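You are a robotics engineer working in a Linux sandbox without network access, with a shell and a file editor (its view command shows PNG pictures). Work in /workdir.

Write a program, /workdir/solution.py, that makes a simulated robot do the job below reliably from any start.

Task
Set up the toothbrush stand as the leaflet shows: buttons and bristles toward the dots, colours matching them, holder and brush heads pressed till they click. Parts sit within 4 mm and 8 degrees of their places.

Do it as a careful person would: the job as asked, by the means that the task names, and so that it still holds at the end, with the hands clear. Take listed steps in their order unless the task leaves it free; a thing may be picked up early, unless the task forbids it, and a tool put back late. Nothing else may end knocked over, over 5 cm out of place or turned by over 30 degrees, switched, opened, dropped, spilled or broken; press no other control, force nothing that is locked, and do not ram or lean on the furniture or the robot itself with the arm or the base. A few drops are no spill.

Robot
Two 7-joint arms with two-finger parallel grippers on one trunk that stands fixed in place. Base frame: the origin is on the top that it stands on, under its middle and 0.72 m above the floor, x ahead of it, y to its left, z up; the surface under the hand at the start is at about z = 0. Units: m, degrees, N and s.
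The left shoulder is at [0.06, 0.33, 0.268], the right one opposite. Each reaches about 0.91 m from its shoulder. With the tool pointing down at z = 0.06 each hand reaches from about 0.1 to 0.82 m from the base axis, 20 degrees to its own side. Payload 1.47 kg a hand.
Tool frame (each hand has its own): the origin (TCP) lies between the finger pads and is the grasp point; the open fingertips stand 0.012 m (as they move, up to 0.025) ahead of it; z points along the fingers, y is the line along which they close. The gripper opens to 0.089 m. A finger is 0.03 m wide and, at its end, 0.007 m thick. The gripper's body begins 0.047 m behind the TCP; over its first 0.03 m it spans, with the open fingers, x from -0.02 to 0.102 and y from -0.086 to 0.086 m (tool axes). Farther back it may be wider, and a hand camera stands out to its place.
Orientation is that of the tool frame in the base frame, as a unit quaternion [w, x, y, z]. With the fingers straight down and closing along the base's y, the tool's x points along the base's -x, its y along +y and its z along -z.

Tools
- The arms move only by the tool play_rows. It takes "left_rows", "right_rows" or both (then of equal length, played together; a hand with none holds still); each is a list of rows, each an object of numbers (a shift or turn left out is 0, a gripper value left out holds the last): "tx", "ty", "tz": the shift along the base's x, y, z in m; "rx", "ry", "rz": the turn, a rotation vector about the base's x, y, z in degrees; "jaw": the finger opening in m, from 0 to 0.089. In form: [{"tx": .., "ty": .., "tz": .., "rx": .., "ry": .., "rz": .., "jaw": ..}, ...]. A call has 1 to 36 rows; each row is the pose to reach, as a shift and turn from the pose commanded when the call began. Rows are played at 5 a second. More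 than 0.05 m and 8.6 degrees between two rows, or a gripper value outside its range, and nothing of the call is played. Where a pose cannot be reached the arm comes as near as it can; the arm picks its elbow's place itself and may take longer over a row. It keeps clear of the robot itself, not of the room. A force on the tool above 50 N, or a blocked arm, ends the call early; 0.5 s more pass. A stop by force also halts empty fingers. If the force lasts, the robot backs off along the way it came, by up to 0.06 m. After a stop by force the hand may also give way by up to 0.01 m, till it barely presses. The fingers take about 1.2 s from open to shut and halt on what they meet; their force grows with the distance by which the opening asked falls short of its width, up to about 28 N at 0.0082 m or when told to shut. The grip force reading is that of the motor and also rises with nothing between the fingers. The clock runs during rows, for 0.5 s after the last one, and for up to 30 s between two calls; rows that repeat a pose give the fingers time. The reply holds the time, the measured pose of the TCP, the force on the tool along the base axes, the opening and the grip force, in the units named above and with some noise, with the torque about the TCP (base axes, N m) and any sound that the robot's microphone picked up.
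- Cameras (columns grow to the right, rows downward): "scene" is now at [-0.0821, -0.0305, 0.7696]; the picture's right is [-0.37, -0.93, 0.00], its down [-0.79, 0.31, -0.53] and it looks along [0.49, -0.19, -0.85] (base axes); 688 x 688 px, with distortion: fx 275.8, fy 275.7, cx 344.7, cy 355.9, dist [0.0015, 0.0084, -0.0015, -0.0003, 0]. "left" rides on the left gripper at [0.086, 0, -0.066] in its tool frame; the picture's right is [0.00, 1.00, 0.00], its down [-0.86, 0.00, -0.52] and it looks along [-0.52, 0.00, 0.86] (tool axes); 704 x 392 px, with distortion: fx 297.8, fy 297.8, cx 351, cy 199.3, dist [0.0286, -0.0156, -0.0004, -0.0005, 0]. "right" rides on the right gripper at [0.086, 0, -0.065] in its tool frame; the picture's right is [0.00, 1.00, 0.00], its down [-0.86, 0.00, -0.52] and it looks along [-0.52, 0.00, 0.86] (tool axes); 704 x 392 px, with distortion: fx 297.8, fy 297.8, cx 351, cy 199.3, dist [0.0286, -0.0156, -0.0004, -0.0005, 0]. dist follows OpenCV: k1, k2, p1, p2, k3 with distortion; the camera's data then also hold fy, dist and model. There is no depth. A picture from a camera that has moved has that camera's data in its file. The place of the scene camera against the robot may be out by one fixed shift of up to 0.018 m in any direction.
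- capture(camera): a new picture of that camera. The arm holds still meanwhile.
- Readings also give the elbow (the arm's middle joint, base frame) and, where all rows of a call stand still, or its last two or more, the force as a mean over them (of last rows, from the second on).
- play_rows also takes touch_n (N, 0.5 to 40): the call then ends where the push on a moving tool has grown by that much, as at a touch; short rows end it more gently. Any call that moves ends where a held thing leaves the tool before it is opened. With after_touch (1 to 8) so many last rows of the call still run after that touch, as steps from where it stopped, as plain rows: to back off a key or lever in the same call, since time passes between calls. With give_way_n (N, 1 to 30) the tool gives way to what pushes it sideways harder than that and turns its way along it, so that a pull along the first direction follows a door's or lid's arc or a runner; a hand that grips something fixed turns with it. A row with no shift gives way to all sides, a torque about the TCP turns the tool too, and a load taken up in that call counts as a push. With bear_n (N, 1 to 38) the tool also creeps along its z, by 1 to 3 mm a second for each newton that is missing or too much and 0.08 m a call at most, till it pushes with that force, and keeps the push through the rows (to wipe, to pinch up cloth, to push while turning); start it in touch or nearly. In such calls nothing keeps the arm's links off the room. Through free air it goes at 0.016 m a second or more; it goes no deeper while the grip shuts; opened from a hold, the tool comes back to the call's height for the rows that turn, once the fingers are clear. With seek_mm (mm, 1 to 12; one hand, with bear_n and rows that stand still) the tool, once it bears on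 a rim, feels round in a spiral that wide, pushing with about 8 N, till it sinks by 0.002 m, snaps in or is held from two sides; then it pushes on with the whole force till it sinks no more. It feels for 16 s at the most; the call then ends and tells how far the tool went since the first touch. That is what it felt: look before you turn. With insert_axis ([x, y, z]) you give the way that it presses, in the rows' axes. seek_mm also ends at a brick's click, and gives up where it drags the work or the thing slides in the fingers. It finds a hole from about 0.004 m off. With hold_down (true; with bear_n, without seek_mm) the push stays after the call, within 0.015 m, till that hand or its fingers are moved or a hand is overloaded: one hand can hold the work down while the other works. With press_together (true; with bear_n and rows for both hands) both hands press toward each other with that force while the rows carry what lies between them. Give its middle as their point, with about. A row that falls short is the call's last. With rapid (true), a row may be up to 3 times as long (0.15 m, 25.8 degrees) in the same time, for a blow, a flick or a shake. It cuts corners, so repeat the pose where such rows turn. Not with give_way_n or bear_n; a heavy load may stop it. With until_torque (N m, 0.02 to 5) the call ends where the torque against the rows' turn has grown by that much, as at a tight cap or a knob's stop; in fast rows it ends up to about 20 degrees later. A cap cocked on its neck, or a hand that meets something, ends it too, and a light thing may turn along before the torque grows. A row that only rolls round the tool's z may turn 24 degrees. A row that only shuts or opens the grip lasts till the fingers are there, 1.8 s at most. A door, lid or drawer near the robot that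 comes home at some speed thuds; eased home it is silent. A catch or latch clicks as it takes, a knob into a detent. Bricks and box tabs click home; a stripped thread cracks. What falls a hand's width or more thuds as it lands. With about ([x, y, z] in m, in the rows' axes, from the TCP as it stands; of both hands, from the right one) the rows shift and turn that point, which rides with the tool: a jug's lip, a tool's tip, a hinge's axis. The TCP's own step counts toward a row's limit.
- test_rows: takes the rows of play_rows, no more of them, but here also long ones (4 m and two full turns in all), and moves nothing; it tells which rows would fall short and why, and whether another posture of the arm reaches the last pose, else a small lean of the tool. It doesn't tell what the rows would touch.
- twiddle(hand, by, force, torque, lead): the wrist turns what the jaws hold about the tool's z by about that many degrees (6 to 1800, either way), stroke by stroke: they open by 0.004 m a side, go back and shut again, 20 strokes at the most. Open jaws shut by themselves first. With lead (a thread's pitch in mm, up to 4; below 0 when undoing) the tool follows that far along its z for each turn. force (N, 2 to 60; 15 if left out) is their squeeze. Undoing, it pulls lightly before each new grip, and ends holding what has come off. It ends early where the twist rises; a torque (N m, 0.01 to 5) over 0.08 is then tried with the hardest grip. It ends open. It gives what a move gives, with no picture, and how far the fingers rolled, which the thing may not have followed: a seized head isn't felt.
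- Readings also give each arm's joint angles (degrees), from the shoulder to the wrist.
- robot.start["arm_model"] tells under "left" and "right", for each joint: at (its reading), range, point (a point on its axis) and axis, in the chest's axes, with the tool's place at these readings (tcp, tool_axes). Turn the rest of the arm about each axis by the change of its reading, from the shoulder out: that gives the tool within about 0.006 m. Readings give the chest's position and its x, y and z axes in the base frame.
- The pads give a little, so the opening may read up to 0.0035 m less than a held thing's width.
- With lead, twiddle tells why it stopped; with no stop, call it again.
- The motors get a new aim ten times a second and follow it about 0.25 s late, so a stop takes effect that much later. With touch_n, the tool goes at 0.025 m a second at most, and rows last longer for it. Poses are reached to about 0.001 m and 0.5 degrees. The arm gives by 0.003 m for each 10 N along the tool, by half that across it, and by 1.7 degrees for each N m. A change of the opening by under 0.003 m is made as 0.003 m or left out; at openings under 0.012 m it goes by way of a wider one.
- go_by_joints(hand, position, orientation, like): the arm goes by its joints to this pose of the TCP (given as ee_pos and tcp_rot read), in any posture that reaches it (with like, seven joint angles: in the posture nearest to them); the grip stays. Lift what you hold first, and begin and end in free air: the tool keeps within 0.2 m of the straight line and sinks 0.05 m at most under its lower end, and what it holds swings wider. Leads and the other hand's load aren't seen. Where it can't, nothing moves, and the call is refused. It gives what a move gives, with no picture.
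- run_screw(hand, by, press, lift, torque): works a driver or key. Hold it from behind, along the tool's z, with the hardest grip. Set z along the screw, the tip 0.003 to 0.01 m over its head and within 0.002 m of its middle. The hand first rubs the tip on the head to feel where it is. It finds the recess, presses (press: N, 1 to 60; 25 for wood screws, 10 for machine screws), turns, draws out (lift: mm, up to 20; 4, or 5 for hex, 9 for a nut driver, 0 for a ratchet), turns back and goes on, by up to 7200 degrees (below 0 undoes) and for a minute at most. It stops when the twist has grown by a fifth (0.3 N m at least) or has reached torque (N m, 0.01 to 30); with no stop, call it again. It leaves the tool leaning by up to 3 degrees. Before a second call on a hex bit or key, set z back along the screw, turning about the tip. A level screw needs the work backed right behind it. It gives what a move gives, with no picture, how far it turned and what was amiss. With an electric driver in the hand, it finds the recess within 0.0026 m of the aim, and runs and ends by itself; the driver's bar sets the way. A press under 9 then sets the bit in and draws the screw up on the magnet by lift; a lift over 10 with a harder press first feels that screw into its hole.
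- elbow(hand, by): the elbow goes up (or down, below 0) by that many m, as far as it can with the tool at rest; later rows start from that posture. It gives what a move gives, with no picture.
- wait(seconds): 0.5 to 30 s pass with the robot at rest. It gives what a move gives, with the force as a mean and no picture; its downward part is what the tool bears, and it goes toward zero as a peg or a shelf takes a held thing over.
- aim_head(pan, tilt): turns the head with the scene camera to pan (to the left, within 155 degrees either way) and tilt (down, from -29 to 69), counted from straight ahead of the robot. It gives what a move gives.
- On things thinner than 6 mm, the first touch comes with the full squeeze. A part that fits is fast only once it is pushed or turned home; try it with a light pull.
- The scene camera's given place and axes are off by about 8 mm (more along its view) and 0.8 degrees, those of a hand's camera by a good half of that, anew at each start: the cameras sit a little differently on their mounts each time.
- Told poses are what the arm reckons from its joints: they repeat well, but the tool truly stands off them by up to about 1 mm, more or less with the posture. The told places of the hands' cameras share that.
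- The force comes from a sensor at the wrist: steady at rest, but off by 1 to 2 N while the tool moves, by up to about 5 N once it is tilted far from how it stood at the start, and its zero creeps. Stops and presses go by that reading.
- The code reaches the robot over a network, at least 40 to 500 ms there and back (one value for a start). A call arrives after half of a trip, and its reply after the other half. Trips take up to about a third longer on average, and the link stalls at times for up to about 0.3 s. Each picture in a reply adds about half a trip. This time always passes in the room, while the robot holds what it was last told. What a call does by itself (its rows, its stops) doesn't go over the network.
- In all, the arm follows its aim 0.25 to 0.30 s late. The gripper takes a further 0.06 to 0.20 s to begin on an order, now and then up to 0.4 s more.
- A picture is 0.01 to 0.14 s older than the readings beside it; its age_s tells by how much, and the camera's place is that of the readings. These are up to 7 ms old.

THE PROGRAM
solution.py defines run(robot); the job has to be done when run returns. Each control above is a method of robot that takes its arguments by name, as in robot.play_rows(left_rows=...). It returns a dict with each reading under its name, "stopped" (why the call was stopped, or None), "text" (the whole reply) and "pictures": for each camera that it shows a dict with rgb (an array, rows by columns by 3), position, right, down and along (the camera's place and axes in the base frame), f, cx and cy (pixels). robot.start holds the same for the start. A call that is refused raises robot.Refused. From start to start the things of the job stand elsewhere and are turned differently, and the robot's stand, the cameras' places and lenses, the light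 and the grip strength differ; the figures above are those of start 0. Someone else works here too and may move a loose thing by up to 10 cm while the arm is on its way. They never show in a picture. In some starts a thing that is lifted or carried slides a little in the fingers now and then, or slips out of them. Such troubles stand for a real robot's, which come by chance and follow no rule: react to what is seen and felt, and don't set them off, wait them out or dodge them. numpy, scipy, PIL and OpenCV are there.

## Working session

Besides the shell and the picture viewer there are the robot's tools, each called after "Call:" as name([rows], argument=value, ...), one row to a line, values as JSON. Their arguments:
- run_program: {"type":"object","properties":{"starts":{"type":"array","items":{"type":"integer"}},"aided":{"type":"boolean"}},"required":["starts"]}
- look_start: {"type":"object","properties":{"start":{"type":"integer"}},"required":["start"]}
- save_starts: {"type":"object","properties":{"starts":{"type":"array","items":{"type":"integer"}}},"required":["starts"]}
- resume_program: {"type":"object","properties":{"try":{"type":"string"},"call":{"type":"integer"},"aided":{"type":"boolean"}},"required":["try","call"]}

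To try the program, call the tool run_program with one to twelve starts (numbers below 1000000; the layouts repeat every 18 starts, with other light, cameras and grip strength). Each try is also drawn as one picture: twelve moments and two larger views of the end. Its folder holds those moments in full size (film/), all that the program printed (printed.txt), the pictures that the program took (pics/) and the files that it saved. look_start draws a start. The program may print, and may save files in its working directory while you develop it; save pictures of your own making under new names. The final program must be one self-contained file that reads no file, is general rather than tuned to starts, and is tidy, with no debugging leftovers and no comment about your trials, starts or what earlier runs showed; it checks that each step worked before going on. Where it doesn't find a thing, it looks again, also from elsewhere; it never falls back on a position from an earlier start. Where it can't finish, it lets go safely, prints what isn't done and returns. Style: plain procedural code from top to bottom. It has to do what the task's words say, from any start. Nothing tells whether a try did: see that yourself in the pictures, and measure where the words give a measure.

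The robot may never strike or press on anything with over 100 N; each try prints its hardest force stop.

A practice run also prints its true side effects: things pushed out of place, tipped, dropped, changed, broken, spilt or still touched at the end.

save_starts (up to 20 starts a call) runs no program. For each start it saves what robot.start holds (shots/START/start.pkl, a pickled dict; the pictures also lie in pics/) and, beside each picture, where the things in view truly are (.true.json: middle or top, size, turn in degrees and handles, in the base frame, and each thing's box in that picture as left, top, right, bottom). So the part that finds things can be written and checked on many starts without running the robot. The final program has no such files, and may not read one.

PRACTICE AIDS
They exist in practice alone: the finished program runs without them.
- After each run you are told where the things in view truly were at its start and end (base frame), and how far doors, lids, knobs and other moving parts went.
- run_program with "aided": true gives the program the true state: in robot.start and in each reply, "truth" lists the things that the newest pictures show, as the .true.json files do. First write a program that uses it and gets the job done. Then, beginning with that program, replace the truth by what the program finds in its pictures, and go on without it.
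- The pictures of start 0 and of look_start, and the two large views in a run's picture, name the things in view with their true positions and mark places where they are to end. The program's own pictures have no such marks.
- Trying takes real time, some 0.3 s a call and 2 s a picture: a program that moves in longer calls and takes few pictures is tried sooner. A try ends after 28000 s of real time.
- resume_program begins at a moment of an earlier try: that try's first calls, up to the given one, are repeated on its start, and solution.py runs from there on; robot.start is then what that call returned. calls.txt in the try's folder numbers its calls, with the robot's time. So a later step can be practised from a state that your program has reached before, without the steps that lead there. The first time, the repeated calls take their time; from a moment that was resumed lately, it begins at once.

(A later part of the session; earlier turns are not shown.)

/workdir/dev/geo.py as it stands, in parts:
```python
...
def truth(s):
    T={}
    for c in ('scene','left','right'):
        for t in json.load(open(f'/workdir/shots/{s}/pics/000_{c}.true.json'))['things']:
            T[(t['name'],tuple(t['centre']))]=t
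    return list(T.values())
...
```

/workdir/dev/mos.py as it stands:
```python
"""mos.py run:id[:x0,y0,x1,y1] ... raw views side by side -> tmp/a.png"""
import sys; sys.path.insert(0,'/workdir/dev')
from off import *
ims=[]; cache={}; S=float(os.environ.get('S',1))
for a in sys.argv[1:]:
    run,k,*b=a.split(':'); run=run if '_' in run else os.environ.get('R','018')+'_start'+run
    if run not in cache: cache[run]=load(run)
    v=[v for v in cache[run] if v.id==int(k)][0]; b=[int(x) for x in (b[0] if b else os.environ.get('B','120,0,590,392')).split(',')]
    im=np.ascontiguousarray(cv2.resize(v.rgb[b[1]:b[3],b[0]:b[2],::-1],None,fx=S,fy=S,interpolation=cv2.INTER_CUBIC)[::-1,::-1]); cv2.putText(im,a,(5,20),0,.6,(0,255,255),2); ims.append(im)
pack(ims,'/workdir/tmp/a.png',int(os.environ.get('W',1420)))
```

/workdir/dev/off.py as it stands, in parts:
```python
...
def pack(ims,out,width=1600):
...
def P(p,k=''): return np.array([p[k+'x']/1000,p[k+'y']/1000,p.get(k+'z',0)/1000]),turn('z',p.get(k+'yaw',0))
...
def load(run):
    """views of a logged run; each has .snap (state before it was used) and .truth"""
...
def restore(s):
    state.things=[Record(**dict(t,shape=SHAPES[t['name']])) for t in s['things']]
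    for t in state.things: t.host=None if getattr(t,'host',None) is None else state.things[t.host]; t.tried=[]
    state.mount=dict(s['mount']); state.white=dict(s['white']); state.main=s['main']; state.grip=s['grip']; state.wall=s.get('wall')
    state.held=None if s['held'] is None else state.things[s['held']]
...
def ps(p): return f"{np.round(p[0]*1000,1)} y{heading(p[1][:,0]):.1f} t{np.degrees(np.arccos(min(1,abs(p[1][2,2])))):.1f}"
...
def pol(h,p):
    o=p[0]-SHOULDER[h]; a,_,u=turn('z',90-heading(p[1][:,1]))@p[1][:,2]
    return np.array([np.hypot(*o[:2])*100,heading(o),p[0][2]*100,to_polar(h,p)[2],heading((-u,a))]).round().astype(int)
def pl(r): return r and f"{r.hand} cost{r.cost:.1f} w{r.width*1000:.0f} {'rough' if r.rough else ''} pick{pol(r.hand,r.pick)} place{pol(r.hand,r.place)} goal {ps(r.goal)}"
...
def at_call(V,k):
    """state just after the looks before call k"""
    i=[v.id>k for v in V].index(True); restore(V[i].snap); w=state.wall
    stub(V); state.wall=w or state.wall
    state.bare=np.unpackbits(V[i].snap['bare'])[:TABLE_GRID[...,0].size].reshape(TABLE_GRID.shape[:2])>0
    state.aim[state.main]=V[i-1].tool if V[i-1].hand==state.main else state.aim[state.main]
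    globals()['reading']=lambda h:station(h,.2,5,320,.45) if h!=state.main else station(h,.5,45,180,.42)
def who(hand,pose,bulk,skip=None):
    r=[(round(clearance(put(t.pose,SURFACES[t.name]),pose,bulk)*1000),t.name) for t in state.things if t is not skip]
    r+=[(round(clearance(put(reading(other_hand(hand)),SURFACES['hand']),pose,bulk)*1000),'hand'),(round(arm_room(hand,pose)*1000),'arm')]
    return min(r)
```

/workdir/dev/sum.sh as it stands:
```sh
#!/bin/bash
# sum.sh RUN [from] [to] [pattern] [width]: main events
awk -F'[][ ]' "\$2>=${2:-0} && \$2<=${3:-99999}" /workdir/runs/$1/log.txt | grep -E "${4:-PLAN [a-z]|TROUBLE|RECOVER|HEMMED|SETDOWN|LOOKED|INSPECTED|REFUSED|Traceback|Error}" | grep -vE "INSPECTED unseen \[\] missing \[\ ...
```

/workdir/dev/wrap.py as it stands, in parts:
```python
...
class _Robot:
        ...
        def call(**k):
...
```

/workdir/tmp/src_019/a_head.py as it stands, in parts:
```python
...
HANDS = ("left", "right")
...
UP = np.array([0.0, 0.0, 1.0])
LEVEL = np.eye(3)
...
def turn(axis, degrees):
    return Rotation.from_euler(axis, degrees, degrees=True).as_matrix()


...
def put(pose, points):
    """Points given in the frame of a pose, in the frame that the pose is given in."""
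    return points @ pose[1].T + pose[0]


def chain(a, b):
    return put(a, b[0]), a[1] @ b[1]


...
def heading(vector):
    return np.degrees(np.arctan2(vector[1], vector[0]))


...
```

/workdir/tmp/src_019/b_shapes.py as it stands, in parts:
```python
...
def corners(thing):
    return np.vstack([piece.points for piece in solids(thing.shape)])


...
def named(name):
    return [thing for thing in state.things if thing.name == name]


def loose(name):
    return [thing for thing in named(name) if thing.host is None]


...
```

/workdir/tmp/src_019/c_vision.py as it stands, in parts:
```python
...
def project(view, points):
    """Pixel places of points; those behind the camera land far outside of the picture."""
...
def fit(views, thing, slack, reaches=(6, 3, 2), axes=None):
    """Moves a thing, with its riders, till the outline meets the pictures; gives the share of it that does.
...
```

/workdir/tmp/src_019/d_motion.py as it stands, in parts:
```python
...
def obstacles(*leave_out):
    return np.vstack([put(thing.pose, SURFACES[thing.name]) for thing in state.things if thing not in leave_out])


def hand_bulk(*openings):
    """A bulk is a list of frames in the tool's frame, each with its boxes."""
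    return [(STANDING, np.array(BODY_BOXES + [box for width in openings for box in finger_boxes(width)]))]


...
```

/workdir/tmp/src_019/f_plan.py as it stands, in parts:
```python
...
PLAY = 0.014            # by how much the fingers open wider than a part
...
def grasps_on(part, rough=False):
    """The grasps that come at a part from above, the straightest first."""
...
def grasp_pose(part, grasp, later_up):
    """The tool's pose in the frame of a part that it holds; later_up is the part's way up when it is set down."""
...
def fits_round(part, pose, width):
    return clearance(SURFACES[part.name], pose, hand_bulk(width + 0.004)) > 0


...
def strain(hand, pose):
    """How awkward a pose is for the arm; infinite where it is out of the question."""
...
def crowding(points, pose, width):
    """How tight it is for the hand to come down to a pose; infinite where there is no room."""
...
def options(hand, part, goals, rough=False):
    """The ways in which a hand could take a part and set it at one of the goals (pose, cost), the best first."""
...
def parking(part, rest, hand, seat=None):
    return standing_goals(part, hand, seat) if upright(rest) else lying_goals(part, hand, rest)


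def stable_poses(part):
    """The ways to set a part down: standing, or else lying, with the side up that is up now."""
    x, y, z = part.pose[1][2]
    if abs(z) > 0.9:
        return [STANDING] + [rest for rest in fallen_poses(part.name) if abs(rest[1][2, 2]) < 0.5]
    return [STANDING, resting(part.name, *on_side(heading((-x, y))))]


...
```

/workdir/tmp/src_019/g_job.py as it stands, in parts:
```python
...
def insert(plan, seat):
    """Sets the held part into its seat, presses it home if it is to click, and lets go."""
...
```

```bash
cd /workdir && for s in 19 22 35; do echo == $s; dev/sum.sh 019_start$s 99 99999 "TROUBLE|HEMMED|SETDOWN|LOOKED|FORCED|FOUND|Error|RELAY|PLAN [a-z]" 175 | grep -v "TROUBLE in insert : forced" | awk '/FORCED|TROUBLE|HEMMED/{n=9} n>0{print; n--}' | head -48; done
```

```text
== 19
[180 325s] FORCED DROP tube 5 13 [263.1 -17.8 130.1] y-132.6 t0.1
[198 357s] FOUND tube s0.76 m0.39 [262.8 -18. -0. ] y48.7 t0.0 up1.00; missing [] cpu6
[198 357s] LOOKED missing []
[200 357s] PLAN tube 20 left w11 cost0.5 pick[40 -60 11 108 0] place[32 -18 14 62 0]
[240 432s] PLAN tumbler 357 left w57 cost0.0 pick[25 4 8 207 0] place[29 -37 9 201 0]
[280 499s] PLAN handle 63 left w29 cost0.9 pick[38 -73 11 64 0] place[34 -40 11 174 0]
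[309 553s] PLAN handle 34 left w24 cost0.3 pick[32 -81 11 153 0] place[35 -31 12 255 0]
[336 602s] PLAN handle 7 left w24 cost2.0 pick[31 -63 11 127 0] place[37 -22 12 246 0]
[364 657s] PLAN handle 11 left w24 cost0.5 pick[34 -52 11 93 0] place[40 -14 12 239 0]
[377 686s] FORCED DROP handle 12 28 [287.4 133.9 170.4] y-83.6 t0.2
[395 718s] FOUND handle s0.81 m0.83 [253.8 29.1 14.6] y152.7 t90.0 up-0.00; missing [] cpu5
[395 718s] LOOKED missing []
[395 718s] RELAY? handle [253.8 29.1 14.6] y152.7 t90.0
[403 718s] PLAN handle 187 left w24 cost7.4 pick[39 -70 3 310 -30] place[31 26 9 232 60]
[413 750s] SETDOWN handle [345. 450. 0.] y111.4 t0.0
[415 753s] TROUBLE in travel : the left hand was stopped on its way
[432 780s] FOUND handle s0.95 m0.83 [279.3 2.7 14.6] y166.2 t90.0 up0.00; missing [] cpu5
[432 780s] LOOKED missing []
[432 780s] RELAY? handle [279.3 2.7 14.6] y166.2 t90.0
[434 780s] PLAN handle 69 left w24 cost7.4 pick[43 -67 3 134 30] place[49 -73 9 177 -60]
[443 803s] SETDOWN handle [210. -150. 0.] y-74.1 t0.0
[463 844s] TROUBLE in travel : there is no free way for the left hand
[469 857s] LOOKED missing []
[471 857s] PLAN handle 9 left w24 cost1.4 pick[50 -73 11 177 12] place[40 -15 12 233 12]
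[513 936s] PLAN blue ring 484 left w18 cost0.0 pick[62 21 3 183 0] place[34 -40 15 189 0]
[540 984s] PLAN red ring 336 left w18 cost0.3 pick[44 12 3 273 0] place[35 -31 15 255 0]
[566 1030s] PLAN yellow ring 264 left w18 cost0.0 pick[60 0 3 186 0] place[37 -22 15 186 0]
[588 1069s] PLAN purple ring 210 left w18 cost0.2 pick[57 12 3 111 0] place[40 -14 15 119 0]
[595 1084s] TROUBLE in take : the fingers did not get down to the purple ring
[612 1114s] LOOKED missing []
[614 1114s] PLAN purple ring 575 left w18 cost0.4 pick[57 12 3 276 0] place[40 -14 15 254 0]
[621 1131s] TROUBLE in take : the fingers did not get down to the purple ring
[636 1155s] LOOKED missing []
[638 1155s] PLAN purple ring 575 left w18 cost1.4 pick[57 11 4 91 -12] place[40 -15 15 112 -12]
[677 1223s] PLAN head 32 left w11 cost2.2 pick[58 8 5 311 0] place[34 -40 18 174 0]
[706 1284s] PLAN head 25 left w11 cost3.8 pick[54 4 5 315 0] place[35 -31 18 165 0]
[734 1341s] PLAN head 19 left w11 cost4.0 pick[50 -1 5 319 0] place[37 -22 18 156 0]
[762 1398s] PLAN head 12 left w11 cost3.3 pick[47 -6 6 321 12] place[40 -14 18 152 12]
[774 1426s] FORCED DROP head 18 27 [501.7 250.1 149.3] y116.4 t12.0
[790 1454s] FOUND head s0.62 m0.62 [532.5 230. 7.7] y-137.0 t88.0 up-0.03; missing [] cpu11
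[790 1454s] LOOKED missing []
[790 1454s] RELAY? head [532.5 230. 7.7] y-137.0 t88.0
[790 1454s] RELAY? head [532.5 230. 7.7] y-137.0 t88.0
[805 1505s] HEMMED ['head'] 0
[805 1505s] RELAY? head [533.1 230.8 7.7] y-136.6 t88.0
[805 1505s] RELAY? head [533.1 230.8 7.7] y-136.6 t88.0
[805 1505s] RELAY? head [533.1 230.8 7.7] y-136.6 t88.0
[820 1553s] HEMMED ['head'] 0
== 22
[113 176s] FORCED DROP holder 10 21 [251. 85.6 180.4] y-65.5 t11.7
[132 205s] FOUND holder s0.95 m0.62 [279.9 14.9 36. ] y-25.4 t0.0 up-1.00; handle s0.96 m0.73 [198.8 38.7 12.1] y-102.7 t90.0 up-0.00; handle s0.85 m0.91 [276.7 84.7 14.6] y-1
[132 205s] LOOKED missing []
[132 205s] RELAY? holder [279.9 14.9 36. ] y-25.4 t0.0
[132 205s] RELAY? holder [279.9 14.9 36. ] y-25.4 t0.0
[132 205s] RELAY? tube [242.2 119.3 0. ] y35.9 t0.0
[134 205s] PLAN tube 676 left w11 cost1.5 pick[28 -49 11 265 0] place[50 46 11 180 0]
[144 237s] SETDOWN tube [405. 690. 0.] y46.2 t0.0
[171 278s] LOOKED missing []
[188 297s] TROUBLE in take : the fingers did not get down to the handle
[205 326s] LOOKED missing []
[205 326s] RELAY? holder [280. 15.1 36. ] y-25.3 t0.0
[205 326s] RELAY? handle [276.8 85. 14.6] y-115.9 t90.0
[213 326s] PLAN handle 12 left w24 cost14.0 pick[35 -34 3 50 -30] place[58 34 9 83 60]
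[223 345s] SETDOWN handle [540. 675. 0.] y-84.3 t0.0
[249 392s] LOOKED missing []
[249 392s] RELAY? holder [280. 15.1 36. ] y-25.3 t0.0
[264 415s] RELAY? holder [280. 15.1 36. ] y-25.3 t0.0
== 35
[183 271s] FORCED DROP tube 3 20 [220.9 -56.9 100. ] y106.0 t0.2
[200 297s] FOUND tube s0.83 m0.39 [220.5 -57.3 -0. ] y107.5 t0.0 up1.00; missing [] cpu4
[200 297s] LOOKED missing []
[202 297s] PLAN tube 18 left w11 cost1.4 pick[41 -67 11 175 12] place[34 -18 14 239 12]
[243 360s] PLAN tumbler 464 left w57 cost0.0 pick[39 -45 8 224 0] place[39 -3 9 217 0]
[283 416s] PLAN handle 57 left w29 cost0.1 pick[35 -58 11 184 0] place[35 4 11 135 0]
[315 462s] PLAN handle 29 left w24 cost0.1 pick[32 -67 11 252 0] place[32 -3 12 232 0]
[342 500s] PLAN handle 8 left w24 cost2.0 pick[22 -85 11 279 0] place[28 -13 12 241 0]
[372 540s] PLAN handle 11 left w24 cost0.3 pick[30 -44 11 281 0] place[26 -24 12 253 0]
[383 555s] FORCED DROP handle 0 6 [277.7 122.8 29.5] y-123.0 t0.2
[387 560s] SETDOWN handle [255. -150. 0.] y-97.9 t0.0
[412 599s] LOOKED missing []
[414 599s] PLAN handle 11 left w24 cost0.5 pick[52 -68 11 151 0] place[26 -24 12 73 0]
[453 661s] PLAN blue ring 462 left w18 cost0.0 pick[60 25 3 185 0] place[35 4 15 180 0]
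[476 697s] PLAN red ring 682 left w18 cost0.0 pick[49 -6 3 233 0] place[32 -3 15 232 0]
[499 731s] PLAN yellow ring 294 left w18 cost0.1 pick[23 9 3 238 0] place[28 -13 15 241 0]
[522 762s] PLAN purple ring 357 left w18 cost0.0 pick[39 17 3 197 0] place[26 -24 15 193 0]
[565 823s] PLAN head 62 left w11 cost1.4 pick[49 2 5 133 0] place[35 4 18 135 0]
[601 880s] FORCED DROP head 7 13 [583. 386.3 248.9] y-135.0 t0.2
[620 909s] FOUND head s0.74 m0.80 [564.4 386.4 15.4] y-159.3 t86.0 up0.07; missing [] cpu10
[620 909s] LOOKED missing []
[622 909s] PLAN head 34 left w11 cost3.4 pick[57 9 6 121 -12] place[32 -4 18 136 -12]
[646 957s] PLAN head 16 left w11 cost1.6 pick[62 13 5 122 0] place[28 -13 18 152 0]
[669 996s] RELAY? head [564.4 386.4 15.4] y-159.3 t86.0
[671 996s] PLAN head 254 left w11 cost5.8 pick[50 11 4 76 -56] place[34 -57 4 168 30]
[683 1018s] SETDOWN head [240. 60. 0.] y-163.4 t0.0
[711 1062s] LOOKED missing []
[721 1076s] TROUBLE in take : the fingers missed the head
[738 1101s] LOOKED missing []
[740 1101s] PLAN head 8 left w11 cost2.4 pick[33 -57 5 169 -12] place[27 -24 18 159 -12]
[748 1115s] TROUBLE in take : the fingers missed the head
[765 1141s] LOOKED missing []
[767 1141s] PLAN head 8 left w11 cost2.6 pick[32 -56 5 172 12] place[26 -23 18 165 12]
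[775 1155s] TROUBLE in take : the fingers missed the head
[792 1180s] LOOKED missing []
[794 1180s] PLAN head 8 left w11 cost3.2 pick[32 -57 5 172 24] place[26 -24 18 168 24]
[801 1194s] TROUBLE in take : the fingers missed the head
[818 1218s] LOOKED missing []
[820 1218s] PLAN head 13 left w11 cost3.7 pick[33 -57 5 200 0] place[26 -24 18 163 0]
[828 1232s] TROUBLE in take : the fingers missed the head
[844 1256s] LOOKED missing []
[846 1256s] PLAN head 13 left w11 cost3.7 pick[33 -58 5 193 36] place[26 -24 18 169 36]
[854 1271s] TROUBLE in take : the fingers missed the head
[871 1296s] LOOKED missing []
[873 1296s] PLAN head 13 left w11 cost3.7 pick[33 -58 5 211 -24] place[26 -24 18 153 -24]
[878 1306s] TROUBLE in take : the head is not where it was
[895 1330s] FOUND head s0.76 m0.42 [232.5 50.3 0. ] y122.6 t0.0 up1.00; missing [] cpu8
[895 1330s] LOOKED missing []
```

```bash
cd /workdir && dev/sum.sh 019_start19 588 621 "TAKE|fit purple ring|t\{|touch_n|TROUBLE" 170 | awk '!s[$0]++' | head -20; echo; dev/sum.sh 019_start35 671 748 "TAKE|fit head|touch_n|TROUBLE|GRIP|LOWER|SETD|n2 |FOUND" 170 | awk '!s[$0]++' | head -50
```

```text
[588 1069s] TAKE purple ring [615.8 444.4 8. ] y2.8 t0.0
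[593 1079s] fit purple ring s0.79 d[0.5 0.1 0. ] r[-0. -0. 0.] at [616. 444. 8.] y2.8 t0.0
[593 1079s] fit purple ring s0.78 d[-1.7 3.5 0. ] r[-0. 0. 0.] at [615.9 444. 8. ] y2.8 t0.0
[593 1079s] fit purple ring s0.79 d[2.6 -3.3 -0. ] r[-0. -0. 0.] at [616. 444. 8.] y2.8 t0.0
[593 1079s] fit purple ring s0.79 d[3.8 2.3 -0. ] r[-0. -0. -0.] at [615.9 444. 8. ] y2.8 t0.0
[593 1079s] fit purple ring s0.78 d[-2.8 -2. 0. ] r[-0. 0. -0.] at [616. 443.9 8. ] y2.8 t0.0
[595 1084s] l n9 t{5} [616.2 443.9 37.6] F [-0.1, -0.2, 2.1] jaw 32.3/0.1 stop8: touch; 
[595 1084s] TROUBLE in take : the fingers did not get down to the purple ring
[614 1114s] TAKE purple ring [615.5 444.1 8. ] y2.8 t0.0
[619 1127s] fit purple ring s0.85 d[-0.1 0.6 -0. ] r[-0. -0. -0.] at [616.1 444.1 8. ] y2.8 t0.0
[621 1131s] l n9 t{5} [616.3 444.2 37.5] F [0.3, 0.1, 1.3] jaw 32.3/0.2 stop9: touch; 
[621 1131s] TROUBLE in take : the fingers did not get down to the purple ring

[671 996s] TAKE head [564.4 386.4 15.4] y-159.3 t86.0
[678 1010s] fit head s0.76 d[-0.2 0.1 -0.2] r[-0.2 -0. 0.2] at [564.1 386.7 15.4] y-159.6 t86.0
[678 1010s] fit head s0.75 d[-0.2 0.1 -0.2] r[-0.2 -0. 0.2] at [564.1 386.7 15.4] y-159.6 t86.0
[678 1010s] fit head s0.76 d[-1. 3.9 -1.4] r[-0.2 -0. 0.2] at [564.2 386.7 15.4] y-159.5 t86.0
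[678 1010s] fit head s0.76 d[0.6 -3.6 1. ] r[-0.2 -0. 0.2] at [564.1 386.6 15.4] y-159.5 t86.0
[678 1010s] fit head s0.76 d[1.9 1.5 2.9] r[-0.2 -0. 0.2] at [564.1 386.7 15.4] y-159.5 t86.0
[678 1010s] fit head s0.76 d[-2.3 -1.3 -3.3] r[-0.2 -0. 0.2] at [564.2 386.6 15.4] y-159.5 t86.0
[680 1014s] l n9 t{5} [551.1 421.4 35.7] F [-0.5, -0.2, -0.7] jaw 24.8/0.1 
[681 1015s] l n2 [551. 421.4 35.7] F [-0.5, -0.2, -0.7] jaw 11.1/22.5 
[683 1018s] GRIP head d[-0.1 0.5 0. ] r[0. 0. -0.] s0.68
[683 1018s] SETDOWN head [240. 60. 0.] y-163.4 t0.0
[692 1030s] GRIP head d[-0.1 -0.1 -0.1] r[-0. 0. 0.] s0.33
[693 1033s] l n6 t{4} [245.5 43.2 53.3] F [-0.2, 0.2, -0.9] jaw 11.1/22.2 
[694 1036s] l n29 t{3} [245.6 42.7 38.7] F [-0.9, 0.7, -0.4] jaw 11.1/23.0 stop12: touch; 
[695 1037s] l n19 t{3} [245.6 42.6 38.7] F [-0.6, 0.6, -0.7] jaw 11.1/22.7 stop2: touch; 
[695 1037s] LOWER 3N left 20.4 side [0.2 -0.4] snap
[696 1038s] l n2 [245.6 42.6 38.7] F [-0.5, 0.7, -1.1] jaw 25.1/0.1 
[713 1062s] TAKE head [240.9 59.7 0. ] y-163.5 t0.0
[718 1070s] fit head s0.56 d[0.4 -0.1 0. ] r[0. 0. -7.7] at [241. 59.4 -0. ] y-155.8 t0.0
[718 1070s] fit head s0.56 d[0.3 -0.1 0. ] r[0. 0. -6.8] at [241. 59.4 -0. ] y-156.7 t0.0
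[718 1070s] fit head s0.54 d[-0.7 3.8 0. ] r[0. 0. -4.4] at [241.1 59.3 -0. ] y-159.1 t0.0
[718 1070s] fit head s0.57 d[1.5 -3.9 -0. ] r[0. 0. -7.1] at [241. 59.4 -0. ] y-156.5 t0.0
[718 1070s] fit head s0.57 d[4.2 1.1 0. ] r[0. 0. -7.1] at [241. 59.4 -0. ] y-156.4 t0.0
[718 1070s] fit head s0.57 d[-3.4 -1.2 -0. ] r[0. 0. -6.9] at [241. 59.3 -0. ] y-156.7 t0.0
[720 1074s] l n14 t{5} [241. 59.7 47.2] F [-0.2, 0.5, -1.1] jaw 24.3/0.0 
[721 1076s] l n2 [241. 59.8 47.1] F [-0.3, 0.4, -1.0] jaw 16.5/28.2 
[721 1076s] TROUBLE in take : the fingers missed the head
[722 1077s] l n2 [241. 59.8 47.1] F [-0.4, 0.4, -0.9] jaw 30.8/0.1 
[740 1101s] TAKE head [239.2 59.5 -0. ] y-155.8 t0.0
[745 1109s] fit head s0.45 d[0.1 0.2 0. ] r[-0.1 -0. 0.2] at [239.1 59.3 -0. ] y-156.0 t0.0
[745 1109s] fit head s0.45 d[0. 0.2 0. ] r[0.5 0. -2.2] at [239. 59.4 -0. ] y-153.5 t0.0
[745 1109s] fit head s0.43 d[-1.5 3.8 -0.3] r[0.5 0. -2.1] at [239.1 59.3 -0. ] y-153.6 t0.0
[745 1109s] fit head s0.43 d[1.5 -3.5 0.3] r[-0.2 -0. 0.7] at [239. 59.5 -0. ] y-156.5 t0.0
[745 1109s] fit head s0.42 d[2.7 1.7 0.6] r[1.8 0. -8.2] at [238.8 60.2 -0. ] y-147.4 t0.0
[745 1109s] fit head s0.43 d[-3.5 -1.5 -0.7] r[0.5 0. -2.1] at [239.1 59.3 -0. ] y-153.6 t0.0
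[747 1114s] l n14 t{5} [241. 55.3 48.2] F [-0.3, 0.4, -0.9] jaw 24.8/0.1 
[748 1115s] l n2 [241. 55.3 48.1] F [-0.3, 0.4, -0.8] jaw 15.1/27.5 
[748 1115s] TROUBLE in take : the fingers missed the head
```

```bash
cd /workdir && R=019 S=1.5 B=230,60,480,330 python dev/mos.py 19:593 19:619 35:683 35:692 35:718 35:745; grep -E "^\[(6[34][0-9]|65[0-9]) " runs/019_start19/log.txt | grep -E "touch|n2 |GRIP" | cut -c1-140 | head
```

```text
[644 1167s]   l n8 {'touch_n': 5} [617.1 439.2  36.4] F [0.3, 0.1, 0.8] jaw 32.3/0.0   
[645 1169s]   l n2  [617.2 439.2  36.5] F [0.3, 0.2, 0.7] jaw 18.2/22.4   
[647 1171s]   GRIP purple ring d[0.1 0.1 0.1] r[ 0. -0.  0.] s0.68
[652 1181s]   l n6 {'touch_n': 4} [448.7 227.  192.8] F [0.4, 0.1, 0.8] jaw 18.2/22.4   
[653 1181s]   GRIP purple ring d[ 0.   0.1 -0. ] r[ 0. -0.  0.] s0.80
[654 1183s]   l n2  [448.6 226.9 186.6] F [0.1, 0.4, 0.6] jaw 18.2/22.3   
[655 1185s]   l n5 {'touch_n': 4} [448.7 227.1 179.3] F [0.2, 0.2, 0.7] jaw 18.2/21.9   
[657 1188s]   l n5 {'touch_n': 4} [448.5 226.5 178.7] F [0.4, 0.2, 0.7] jaw 18.2/22.4   
[658 1194s]   l n24 {'touch_n': 5} [449.  226.4 151.5] F [0.4, 0.2, 0.8] jaw 18.2/21.8  stopped in row 22 (left hand): touch;  
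[659 1195s]   l n2  [449.  226.2 151.4] F [0.5, 0.1, 0.6] jaw 32.3/0.0   
```

View /workdir/tmp/a.png

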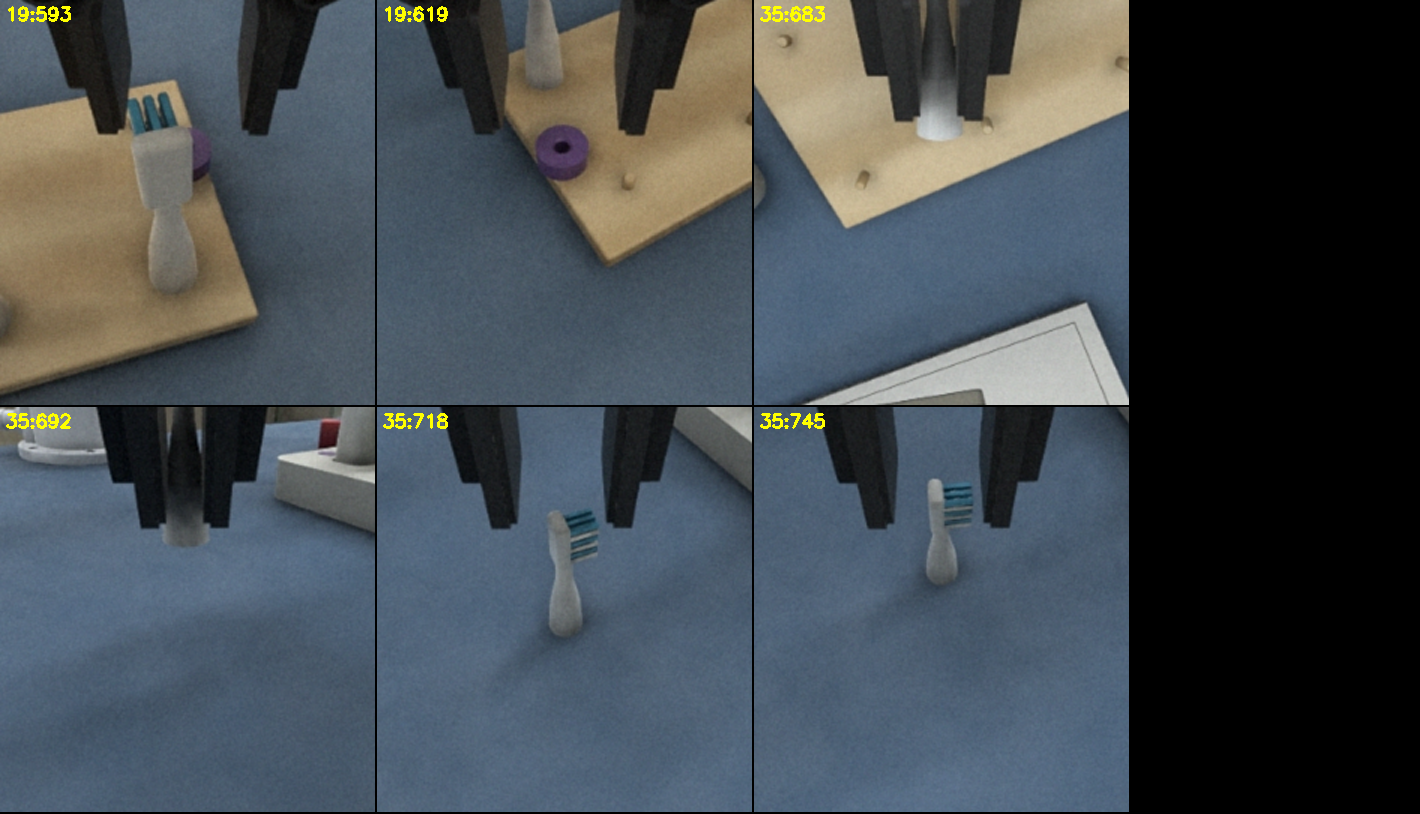

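```bash
cd /workdir && dev/sum.sh 019_start20 99 1250 "TROUBLE|HEMMED|SETDOWN|FORCED|FOUND|Error|RELAY|SET head|PLAN (head|purple c)" 175 | grep -v "TROUBLE in insert : forced" | head -24; dev/sum.sh 019_start20 900 1100 "purple cover|LOWER|lined|look" 150 | awk '/INSERT purple/{n=14} n>0{print; n--}' | head -16; echo; dev/sum.sh 019_start35 990 1094 "TROUBLE|HEMMED|SETDOWN|FORCED|FOUND|Error|RELAY|PLAN [a-z]" 175 | head
```

```text
[111 192s] SETDOWN timer [360. 645. 0.] y106.4 t0.0
[153 248s] RELAY? holder [95.6 124. -0. ] y57.5 t0.0
[170 277s] SETDOWN holder [525. 645. 0.] y178.8 t0.0
[210 339s] FORCED DROP holder 0 23 [525.1 644.9 29.8] y178.9 t0.1
[228 371s] FOUND holder s0.99 m0.62 [531.6 618.8 -0. ] y-168.7 t0.0 up1.00; missing [] cpu3
[413 683s] FORCED DROP handle 4 20 [304.6 103.8 119.9] y-111.3 t0.4
[432 712s] FOUND handle s0.77 m0.91 [311. 103.2 13.6] y138.5 t89.9 up0.00; missing [] cpu9
[484 814s] RELAY? handle [311. 103.2 13.6] y138.5 t89.9
[497 844s] SETDOWN handle [570. 636. 14.6] y-59.0 t90.0
[524 892s] RELAY? handle [569.4 635.9 14.6] y-59.4 t90.0
[535 912s] SETDOWN handle [510. 600. 0.] y154.4 t0.0
[707 1205s] PLAN head 65 left w11 cost1.9 pick[60 10 5 124 0] place[32 -14 18 60 0]
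[731 1253s] SET head [-87.3 -27.6 131.5] y-0.0 t0.5
[733 1253s] PLAN head 47 left w11 cost3.4 pick[55 7 5 127 0] place[27 -8 18 54 0]
[757 1299s] SET head [-29.3 -27.9 131.5] y-0.0 t0.5
[759 1299s] PLAN head 30 left w11 cost3.7 pick[51 4 5 311 0] place[23 1 18 225 0]
[784 1351s] SET head [28.7 -28. 131.7] y-0.0 t0.3
[786 1351s] PLAN head 11 left w11 cost2.4 pick[47 -1 5 315 0] place[19 14 18 213 0]
[809 1396s] SET head [86.3 -28.5 131.5] y-0.0 t0.3
[901 1543s] PLAN purple cover 18 left w16 cost0.2 pick[65 21 3 192 0] place[19 14 21 212 0]
[913 1562s] FORCED DROP purple cover 2 22 [663.7 558.4 49.5] y122.7 t0.0
[932 1593s] FOUND purple cover s0.97 m0.90 [719.2 648.6 10.1] y171.5 t90.0 up0.00; missing [] cpu3
[932 1593s] RELAY? purple cover [719.2 648.6 10.1] y171.5 t90.0
[934 1593s] PLAN purple cover 595 left w16 cost6.5 pick[74 27 3 60 18] place[52 31 3 154 18]
[911 1560s] INSERT purple cover
[913 1562s] FORCED DROP purple cover 2 22 [663.7 558.4 49.5] y122.7 t0.0
[922 1577s] look left
[927 1585s] look left
[932 1593s] look left
[932 1593s] review: missing ['purple cover']
[932 1593s] FOUND purple cover s0.97 m0.90 [719.2 648.6 10.1] y171.5 t90.0 up0.00; missing [] cpu3
[932 1593s] RELAY? purple cover [719.2 648.6 10.1] y171.5 t90.0
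[934 1593s] PLAN purple cover 595 left w16 cost6.5 pick[74 27 3 60 18] place[52 31 3 154 18]
[934 1593s] TAKE purple cover [719.2 648.6 10.1] y171.5 t90.0
[939 1609s] look left
[939 1609s] fit purple cover s0.62 d[-1. 0.5 0.3] r[0.2 -0. 0.6] at [718.9 649.7 10.1] y170.8 t90.0
[939 1609s] fit purple cover s0.61 d[-0.9 0.5 0.3] r[0.2 -0. 0.6] at [718.9 649.6 10.1] y170.9 t90.0
[939 1609s] fit purple cover s0.61 d[-0.4 4.4 0.1] r[0.2 -0. 0.6] at [718.9 649.6 10.1] y170.9 t90.0
[1014 1736s] INSERT purple cover
[1019 1744s] look left

[1011 1511s] PLAN purple cover 18 left w16 cost0.4 pick[43 28 3 251 0] place[26 -24 21 162 0]
[1024 1532s] TROUBLE in travel : the left hand was stopped on its way
[1041 1558s] FOUND purple cover s0.85 m0.73 [156.2 279.8 25.4] y-95.3 t0.0 up-1.00; missing [] cpu3
[1041 1558s] RELAY? purple cover [156.2 279.8 25.4] y-95.3 t0.0
[1041 1558s] RELAY? purple cover [156.2 279.8 25.4] y-95.3 t0.0
[1056 1611s] RELAY? purple cover [156. 279.8 25.4] y-95.4 t0.0
[1056 1611s] RELAY? purple cover [156. 279.8 25.4] y-95.4 t0.0
[1072 1664s] RELAY? purple cover [156.2 279.6 25.4] y-95.6 t0.0
[1072 1664s] RELAY? purple cover [156.2 279.6 25.4] y-95.6 t0.0
```

```bash
cd /workdir && cat > tmp/crop.py <<'E'
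"""crop.py run name call.. : crops round a thing (pose taken from the state after the last call) -> tmp/a.png"""
import sys; sys.path.insert(0,'dev')
from off import *
ims=[]; cache={}
for a in sys.argv[1:]:
    run,name,ks=a.split(':'); name=name.replace('_',' '); run=os.environ.get('R','019')+'_start'+run
    if run not in cache: cache[run]=load(run)
    V=cache[run]; ks=[int(k) for k in ks.split(',')]; nxt=[v for v in V if v.id>ks[-1]][0]; restore(nxt.snap)
    t=(loose(name) or named(name))[-1]
    for k in ks:
        v=[v for v in V if v.id==k][0]; P=project(v,put(t.pose,corners(t))); c=P.mean(0).astype(int); r=int(max(np.ptp(P,axis=0).max()*.8,22))
        im=cv2.getRectSubPix(v.rgb,(2*r,2*r),(float(c[0]),float(c[1])))[:,:,::-1]; im=np.ascontiguousarray(cv2.resize(im,(230,230),interpolation=cv2.INTER_CUBIC))
        e=(project(v,put(t.pose,np.array([[0,0,0],[0,0,.008]])))-c+r)*115/r; cv2.circle(im,tuple(e[0].astype(int)),2,(0,255,255),-1)
        cv2.putText(im,f'{run[-2:]}:{k}',(3,14),0,.5,(0,255,255),1); ims.append(im)
pack(ims,'tmp/a.png',1400)
E
grep -E "look left|SETDOWN|FOUND" runs/019_start20/log.txt | awk -F'[][ ]' '$2>930 && $2<1025' | cut -c1-60 | tr '\n' ';'; grep -E "look left" runs/019_start35/log.txt | awk -F'[][ ]' '$2>1024 && $2<1060' | cut -c1-60 | tr '\n' ';'
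```

```text
[932 1593s]   look left;[932 1593s]   FOUND purple cover s0.97 m0.90 [719.2 648.6  1;[939 1609s]   look left;[944 1617s]   look left;[944 1617s] SETDOWN purple cover [522.7 600.2  10.1] y-89.0 ;[949 1626s]   look left;[959 1646s]   look left;[963 1653s]   look left;[968 1661s]   look left;[974 1671s]   look left;[979 1679s]   look left;[979 1679s] SETDOWN purple cover [480. 630.   0.] y-21.6 t0.;[984 1688s]   look left;[994 1707s]   look left;[998 1713s]   look left;[1003 1721s]   look left;[1009 1728s]   look left;[1014 1736s]   look left;[1019 1744s]   look left;[1031 1544s]   look left;[1036 1551s]   look left;[1041 1558s]   look left;[1047 1598s]   look left;[1051 1604s]   look left;[1056 1611s]   look left;
```

```bash
cd /workdir && python tmp/crop.py 20:purple_cover:922,927,932 20:purple_cover:959,963,968 20:purple_cover:994,998,1003 35:purple_cover:1031,1036,1041 19:head:780,785,790 2>&1 | tail -3; grep "look left" runs/019_start19/log.txt | awk -F'[][ ]' '$2>774 && $2<792' | cut -c1-30
```

```text
    v=[v for v in V if v.id==k][0]; P=project(v,put(t.pose,corners(t))); c=P.mean(0).astype(int); r=int(max(np.ptp(P,axis=0).max()*.8,22))
      ~~~~~~~~~~~~~~~~~~~~~~~~~^^^
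IndexError: list index out of range
[782 1440s]   look left
[786 1447s]   look left
[790 1454s]   look left
```

```bash
cd /workdir && python tmp/crop.py 20:purple_cover:922,927,932 20:purple_cover:959,963,968 20:purple_cover:994,998,1003 35:purple_cover:1031,1036,1041 19:head:782,786,790 2>&1 | tail -3
```

```text
(no output)
```

View /workdir/tmp/a.png

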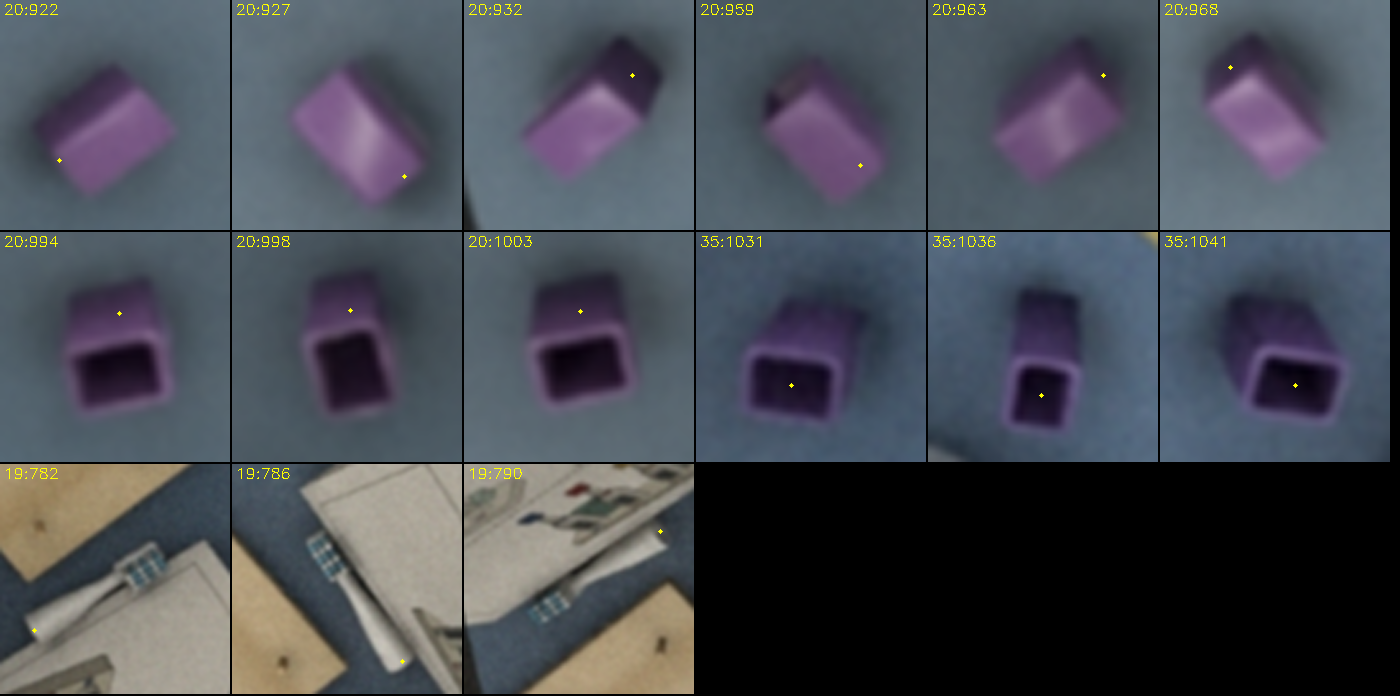

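```bash
cd /workdir && cat > tmp/t39.py <<'E'
import sys; sys.path.insert(0,'dev')
from off import *
V=load('019_start35')
v=[v for v in V if v.id==718][0]; restore(v.snap); h=[t for t in loose('head') if t.pose[0][1]<.1][0]; p0=h.pose
T=v.truth['things'] if isinstance(v.truth,dict) else v.truth
print([(t['name'],t['centre'],t['yaw']) for t in T if 'head' in t['name']])
R=[w for w in V if 696<w.id<712]
for name,W in (('close',[v]),('round',R)):
    out=[]
    for yaw in range(0,360,30):
        h.pose=chain(p0,(np.zeros(3),turn('z',yaw))); s=fit(W,h,(2,2,.2,0,0,20),(5,3,2,2),LEVEL); out.append(f'{heading(h.pose[1][:,0]):.0f}:{s:.2f}')
    print(name,len(W),*out)
at_call(V,1041); c=loose('purple cover')[0]
import collections
pts=obstacles(c); res=collections.Counter()
for hand in HANDS:
  for g in grasps_on(c,True):
    pose=grasp_pose(c,g,UP); pick=chain(c.pose,pose)
    if not fits_round(c,pose,g.width): res[hand,'self']+=1; continue
    s=strain(hand,pick)
    if s==np.inf: res[hand,'strain']+=1; continue
    cr=crowding(pts,pick,g.width)
    if cr==np.inf: res[hand,who(hand,pick,hand_bulk(g.width+PLAY),c)[1]]+=1; continue
    res[hand,'ok']+=1; print(hand,pol(hand,pick),round(s,1),round(cr,1))
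print(res)
E
python tmp/t39.py 2>&1 | cut -c1-260 | tail -30; dev/sum.sh 019_start35 1011 1050 "test|PLAN|TROUBLE|cpu" 160 | head
```

```text
left [ 11 -22   2  20 -60] 1.0 0
right [62 81  2 98 12] 0.1 0
right [62 81  2 98 12] 0.1 0
right [62 81  2 83 12] 0.1 0
right [ 62  81   2 185 -30] 0.0 1.7
right [62 81  2 68 12] 0.2 0.0
right [62 81  2 52 12] 0.4 0
right [ 61  81   2 185 -36] 0.0 0.8
right [62 81  2 22 24] 0.9 0.4
right [ 62  81   2 202 -24] 0.0 1.1
right [ 62  81   2 117  24] 0.0 0.3
right [ 62  81   2 185 -30] 0.0 1.7
right [62 81  2 40 24] 0.6 0.1
right [ 62  81   2 311 -24] 0.7 1.3
right [ 62  81   2 131  24] 0.2 0.5
right [62 81  2 56 24] 0.4 0.2
right [ 62  81   2 203 -30] 0.0 1.1
right [ 61  81   2 185 -36] 0.0 0.8
right [ 61  81   2 185 -48] 0.0 0
right [ 62  81   2 312 -30] 1.1 1.3
right [ 61  81   2 204 -36] 0.0 1.0
right [ 61  81   2 185 -48] 0.0 0
right [ 60  81   2 186 -60] 0.0 0
right [ 61  81   2 207 -48] 0.0 0.0
right [ 61  81   2 227 -48] 0.0 0.3
right [ 61  80   2 245 -48] 0.0 1.4
right [ 60  81   2 186 -60] 0.0 0
right [ 61  81   2 209 -60] 0.0 0
right [ 61  80   2 230 -60] 0.0 0.7
Counter({('left', 'strain'): 279, ('right', 'pedestal'): 171, ('right', 'strain'): 115, ('left', 'pedestal'): 32, ('right', 'ok'): 28, ('right', 'base'): 28, ('left', 'base'): 25, ('left', 'ok'): 17, ('right', 'head'): 11, ('right', 'handle'): 9, ('left', 'blu
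[1011 1511s] PLAN purple cover 18 left w16 cost0.4 pick[43 28 3 251 0] place[26 -24 21 162 0]
[1024 1532s] TROUBLE in travel : the left hand was stopped on its way
[1041 1558s] FOUND purple cover s0.85 m0.73 [156.2 279.8 25.4] y-95.3 t0.0 up-1.00; missing [] cpu3
[1041 1558s] PLAN [] 0 None
[1041 1558s] PLAN [] 0 None
[1041 1558s] PLAN [] 0 None
[1041 1558s] PLAN [] 0 None
[1041 1558s] PLAN [] 0 None
[1041 1558s] PLAN [] 0 None
[1041 1558s] cpu 17
```

```bash
cd /workdir && python tmp/t39.py 2>&1 | cut -c1-260 | head -20; cat > tmp/t40.py <<'E'
import sys; sys.path.insert(0,'dev')
from off import *
V=load('019_start35'); at_call(V,1041); c=loose('purple cover')[0]
for hand in HANDS:
  for rest in stable_poses(c):
    goals=parking(c,rest,hand); o=options(hand,c,goals,True); print(hand,ps(rest),len(goals),round(min(g[1] for g in goals),1),len(o),o and pl(o[0]))
E
python tmp/t40.py
```

```text
[]
close 1 -156:0.56 -142:0.53 -112:0.51 -98:0.53 -30:0.50 3:0.56 12:0.58 34:0.53 95:0.61 127:0.88 130:0.80 149:0.61
round 3 153:0.66 -118:0.55 -107:0.55 -47:0.52 -32:0.55 -31:0.55 7:0.58 42:0.52 125:0.72 127:0.76 127:0.77 145:0.67
left [ 11 -29   2 332 -36] 3.7 0.8
left [ 11 -28   2 199  24] 3.0 0.3
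left [ 11 -27   2 160  24] 3.0 0.1
left [ 11 -27   2 168  24] 2.2 0.2
left [ 11 -28   2 336 -30] 3.6 1.1
left [ 11 -29   2 332 -36] 3.7 0.8
left [ 11 -31   2 337 -48] 1.0 0
left [ 11 -27   2  24 -30] 3.5 1.3
left [ 11 -29   2 338 -36] 2.1 1.0
left [ 11 -26   2  28 -36] 3.7 1.6
left [ 11 -31   2 337 -48] 1.0 0
left [ 11 -33   2 340 -60] 1.0 0
left [ 11 -31   2 342 -48] 1.0 0.0
left [ 11 -24   2  23 -48] 0.9 0
left [ 11 -33   2 340 -60] 1.0 0
left [ 11 -21   2  24 -60] 0.9 1.0
left [ 11 -22   2  20 -60] 1.0 0
left [0. 0. 0.] y0.0 t0.0 48 0.6 0 []
left [-12.7   0.    8.2] y0.0 t90.0 60 3.4 0 []
left [-12.7   0.   10.1] y90.0 t90.0 60 3.4 0 []
right [0. 0. 0.] y0.0 t0.0 48 0.5 0 []
right [-12.7   0.    8.2] y0.0 t90.0 60 3.5 0 []
right [-12.7   0.   10.1] y90.0 t90.0 60 3.5 0 []
```

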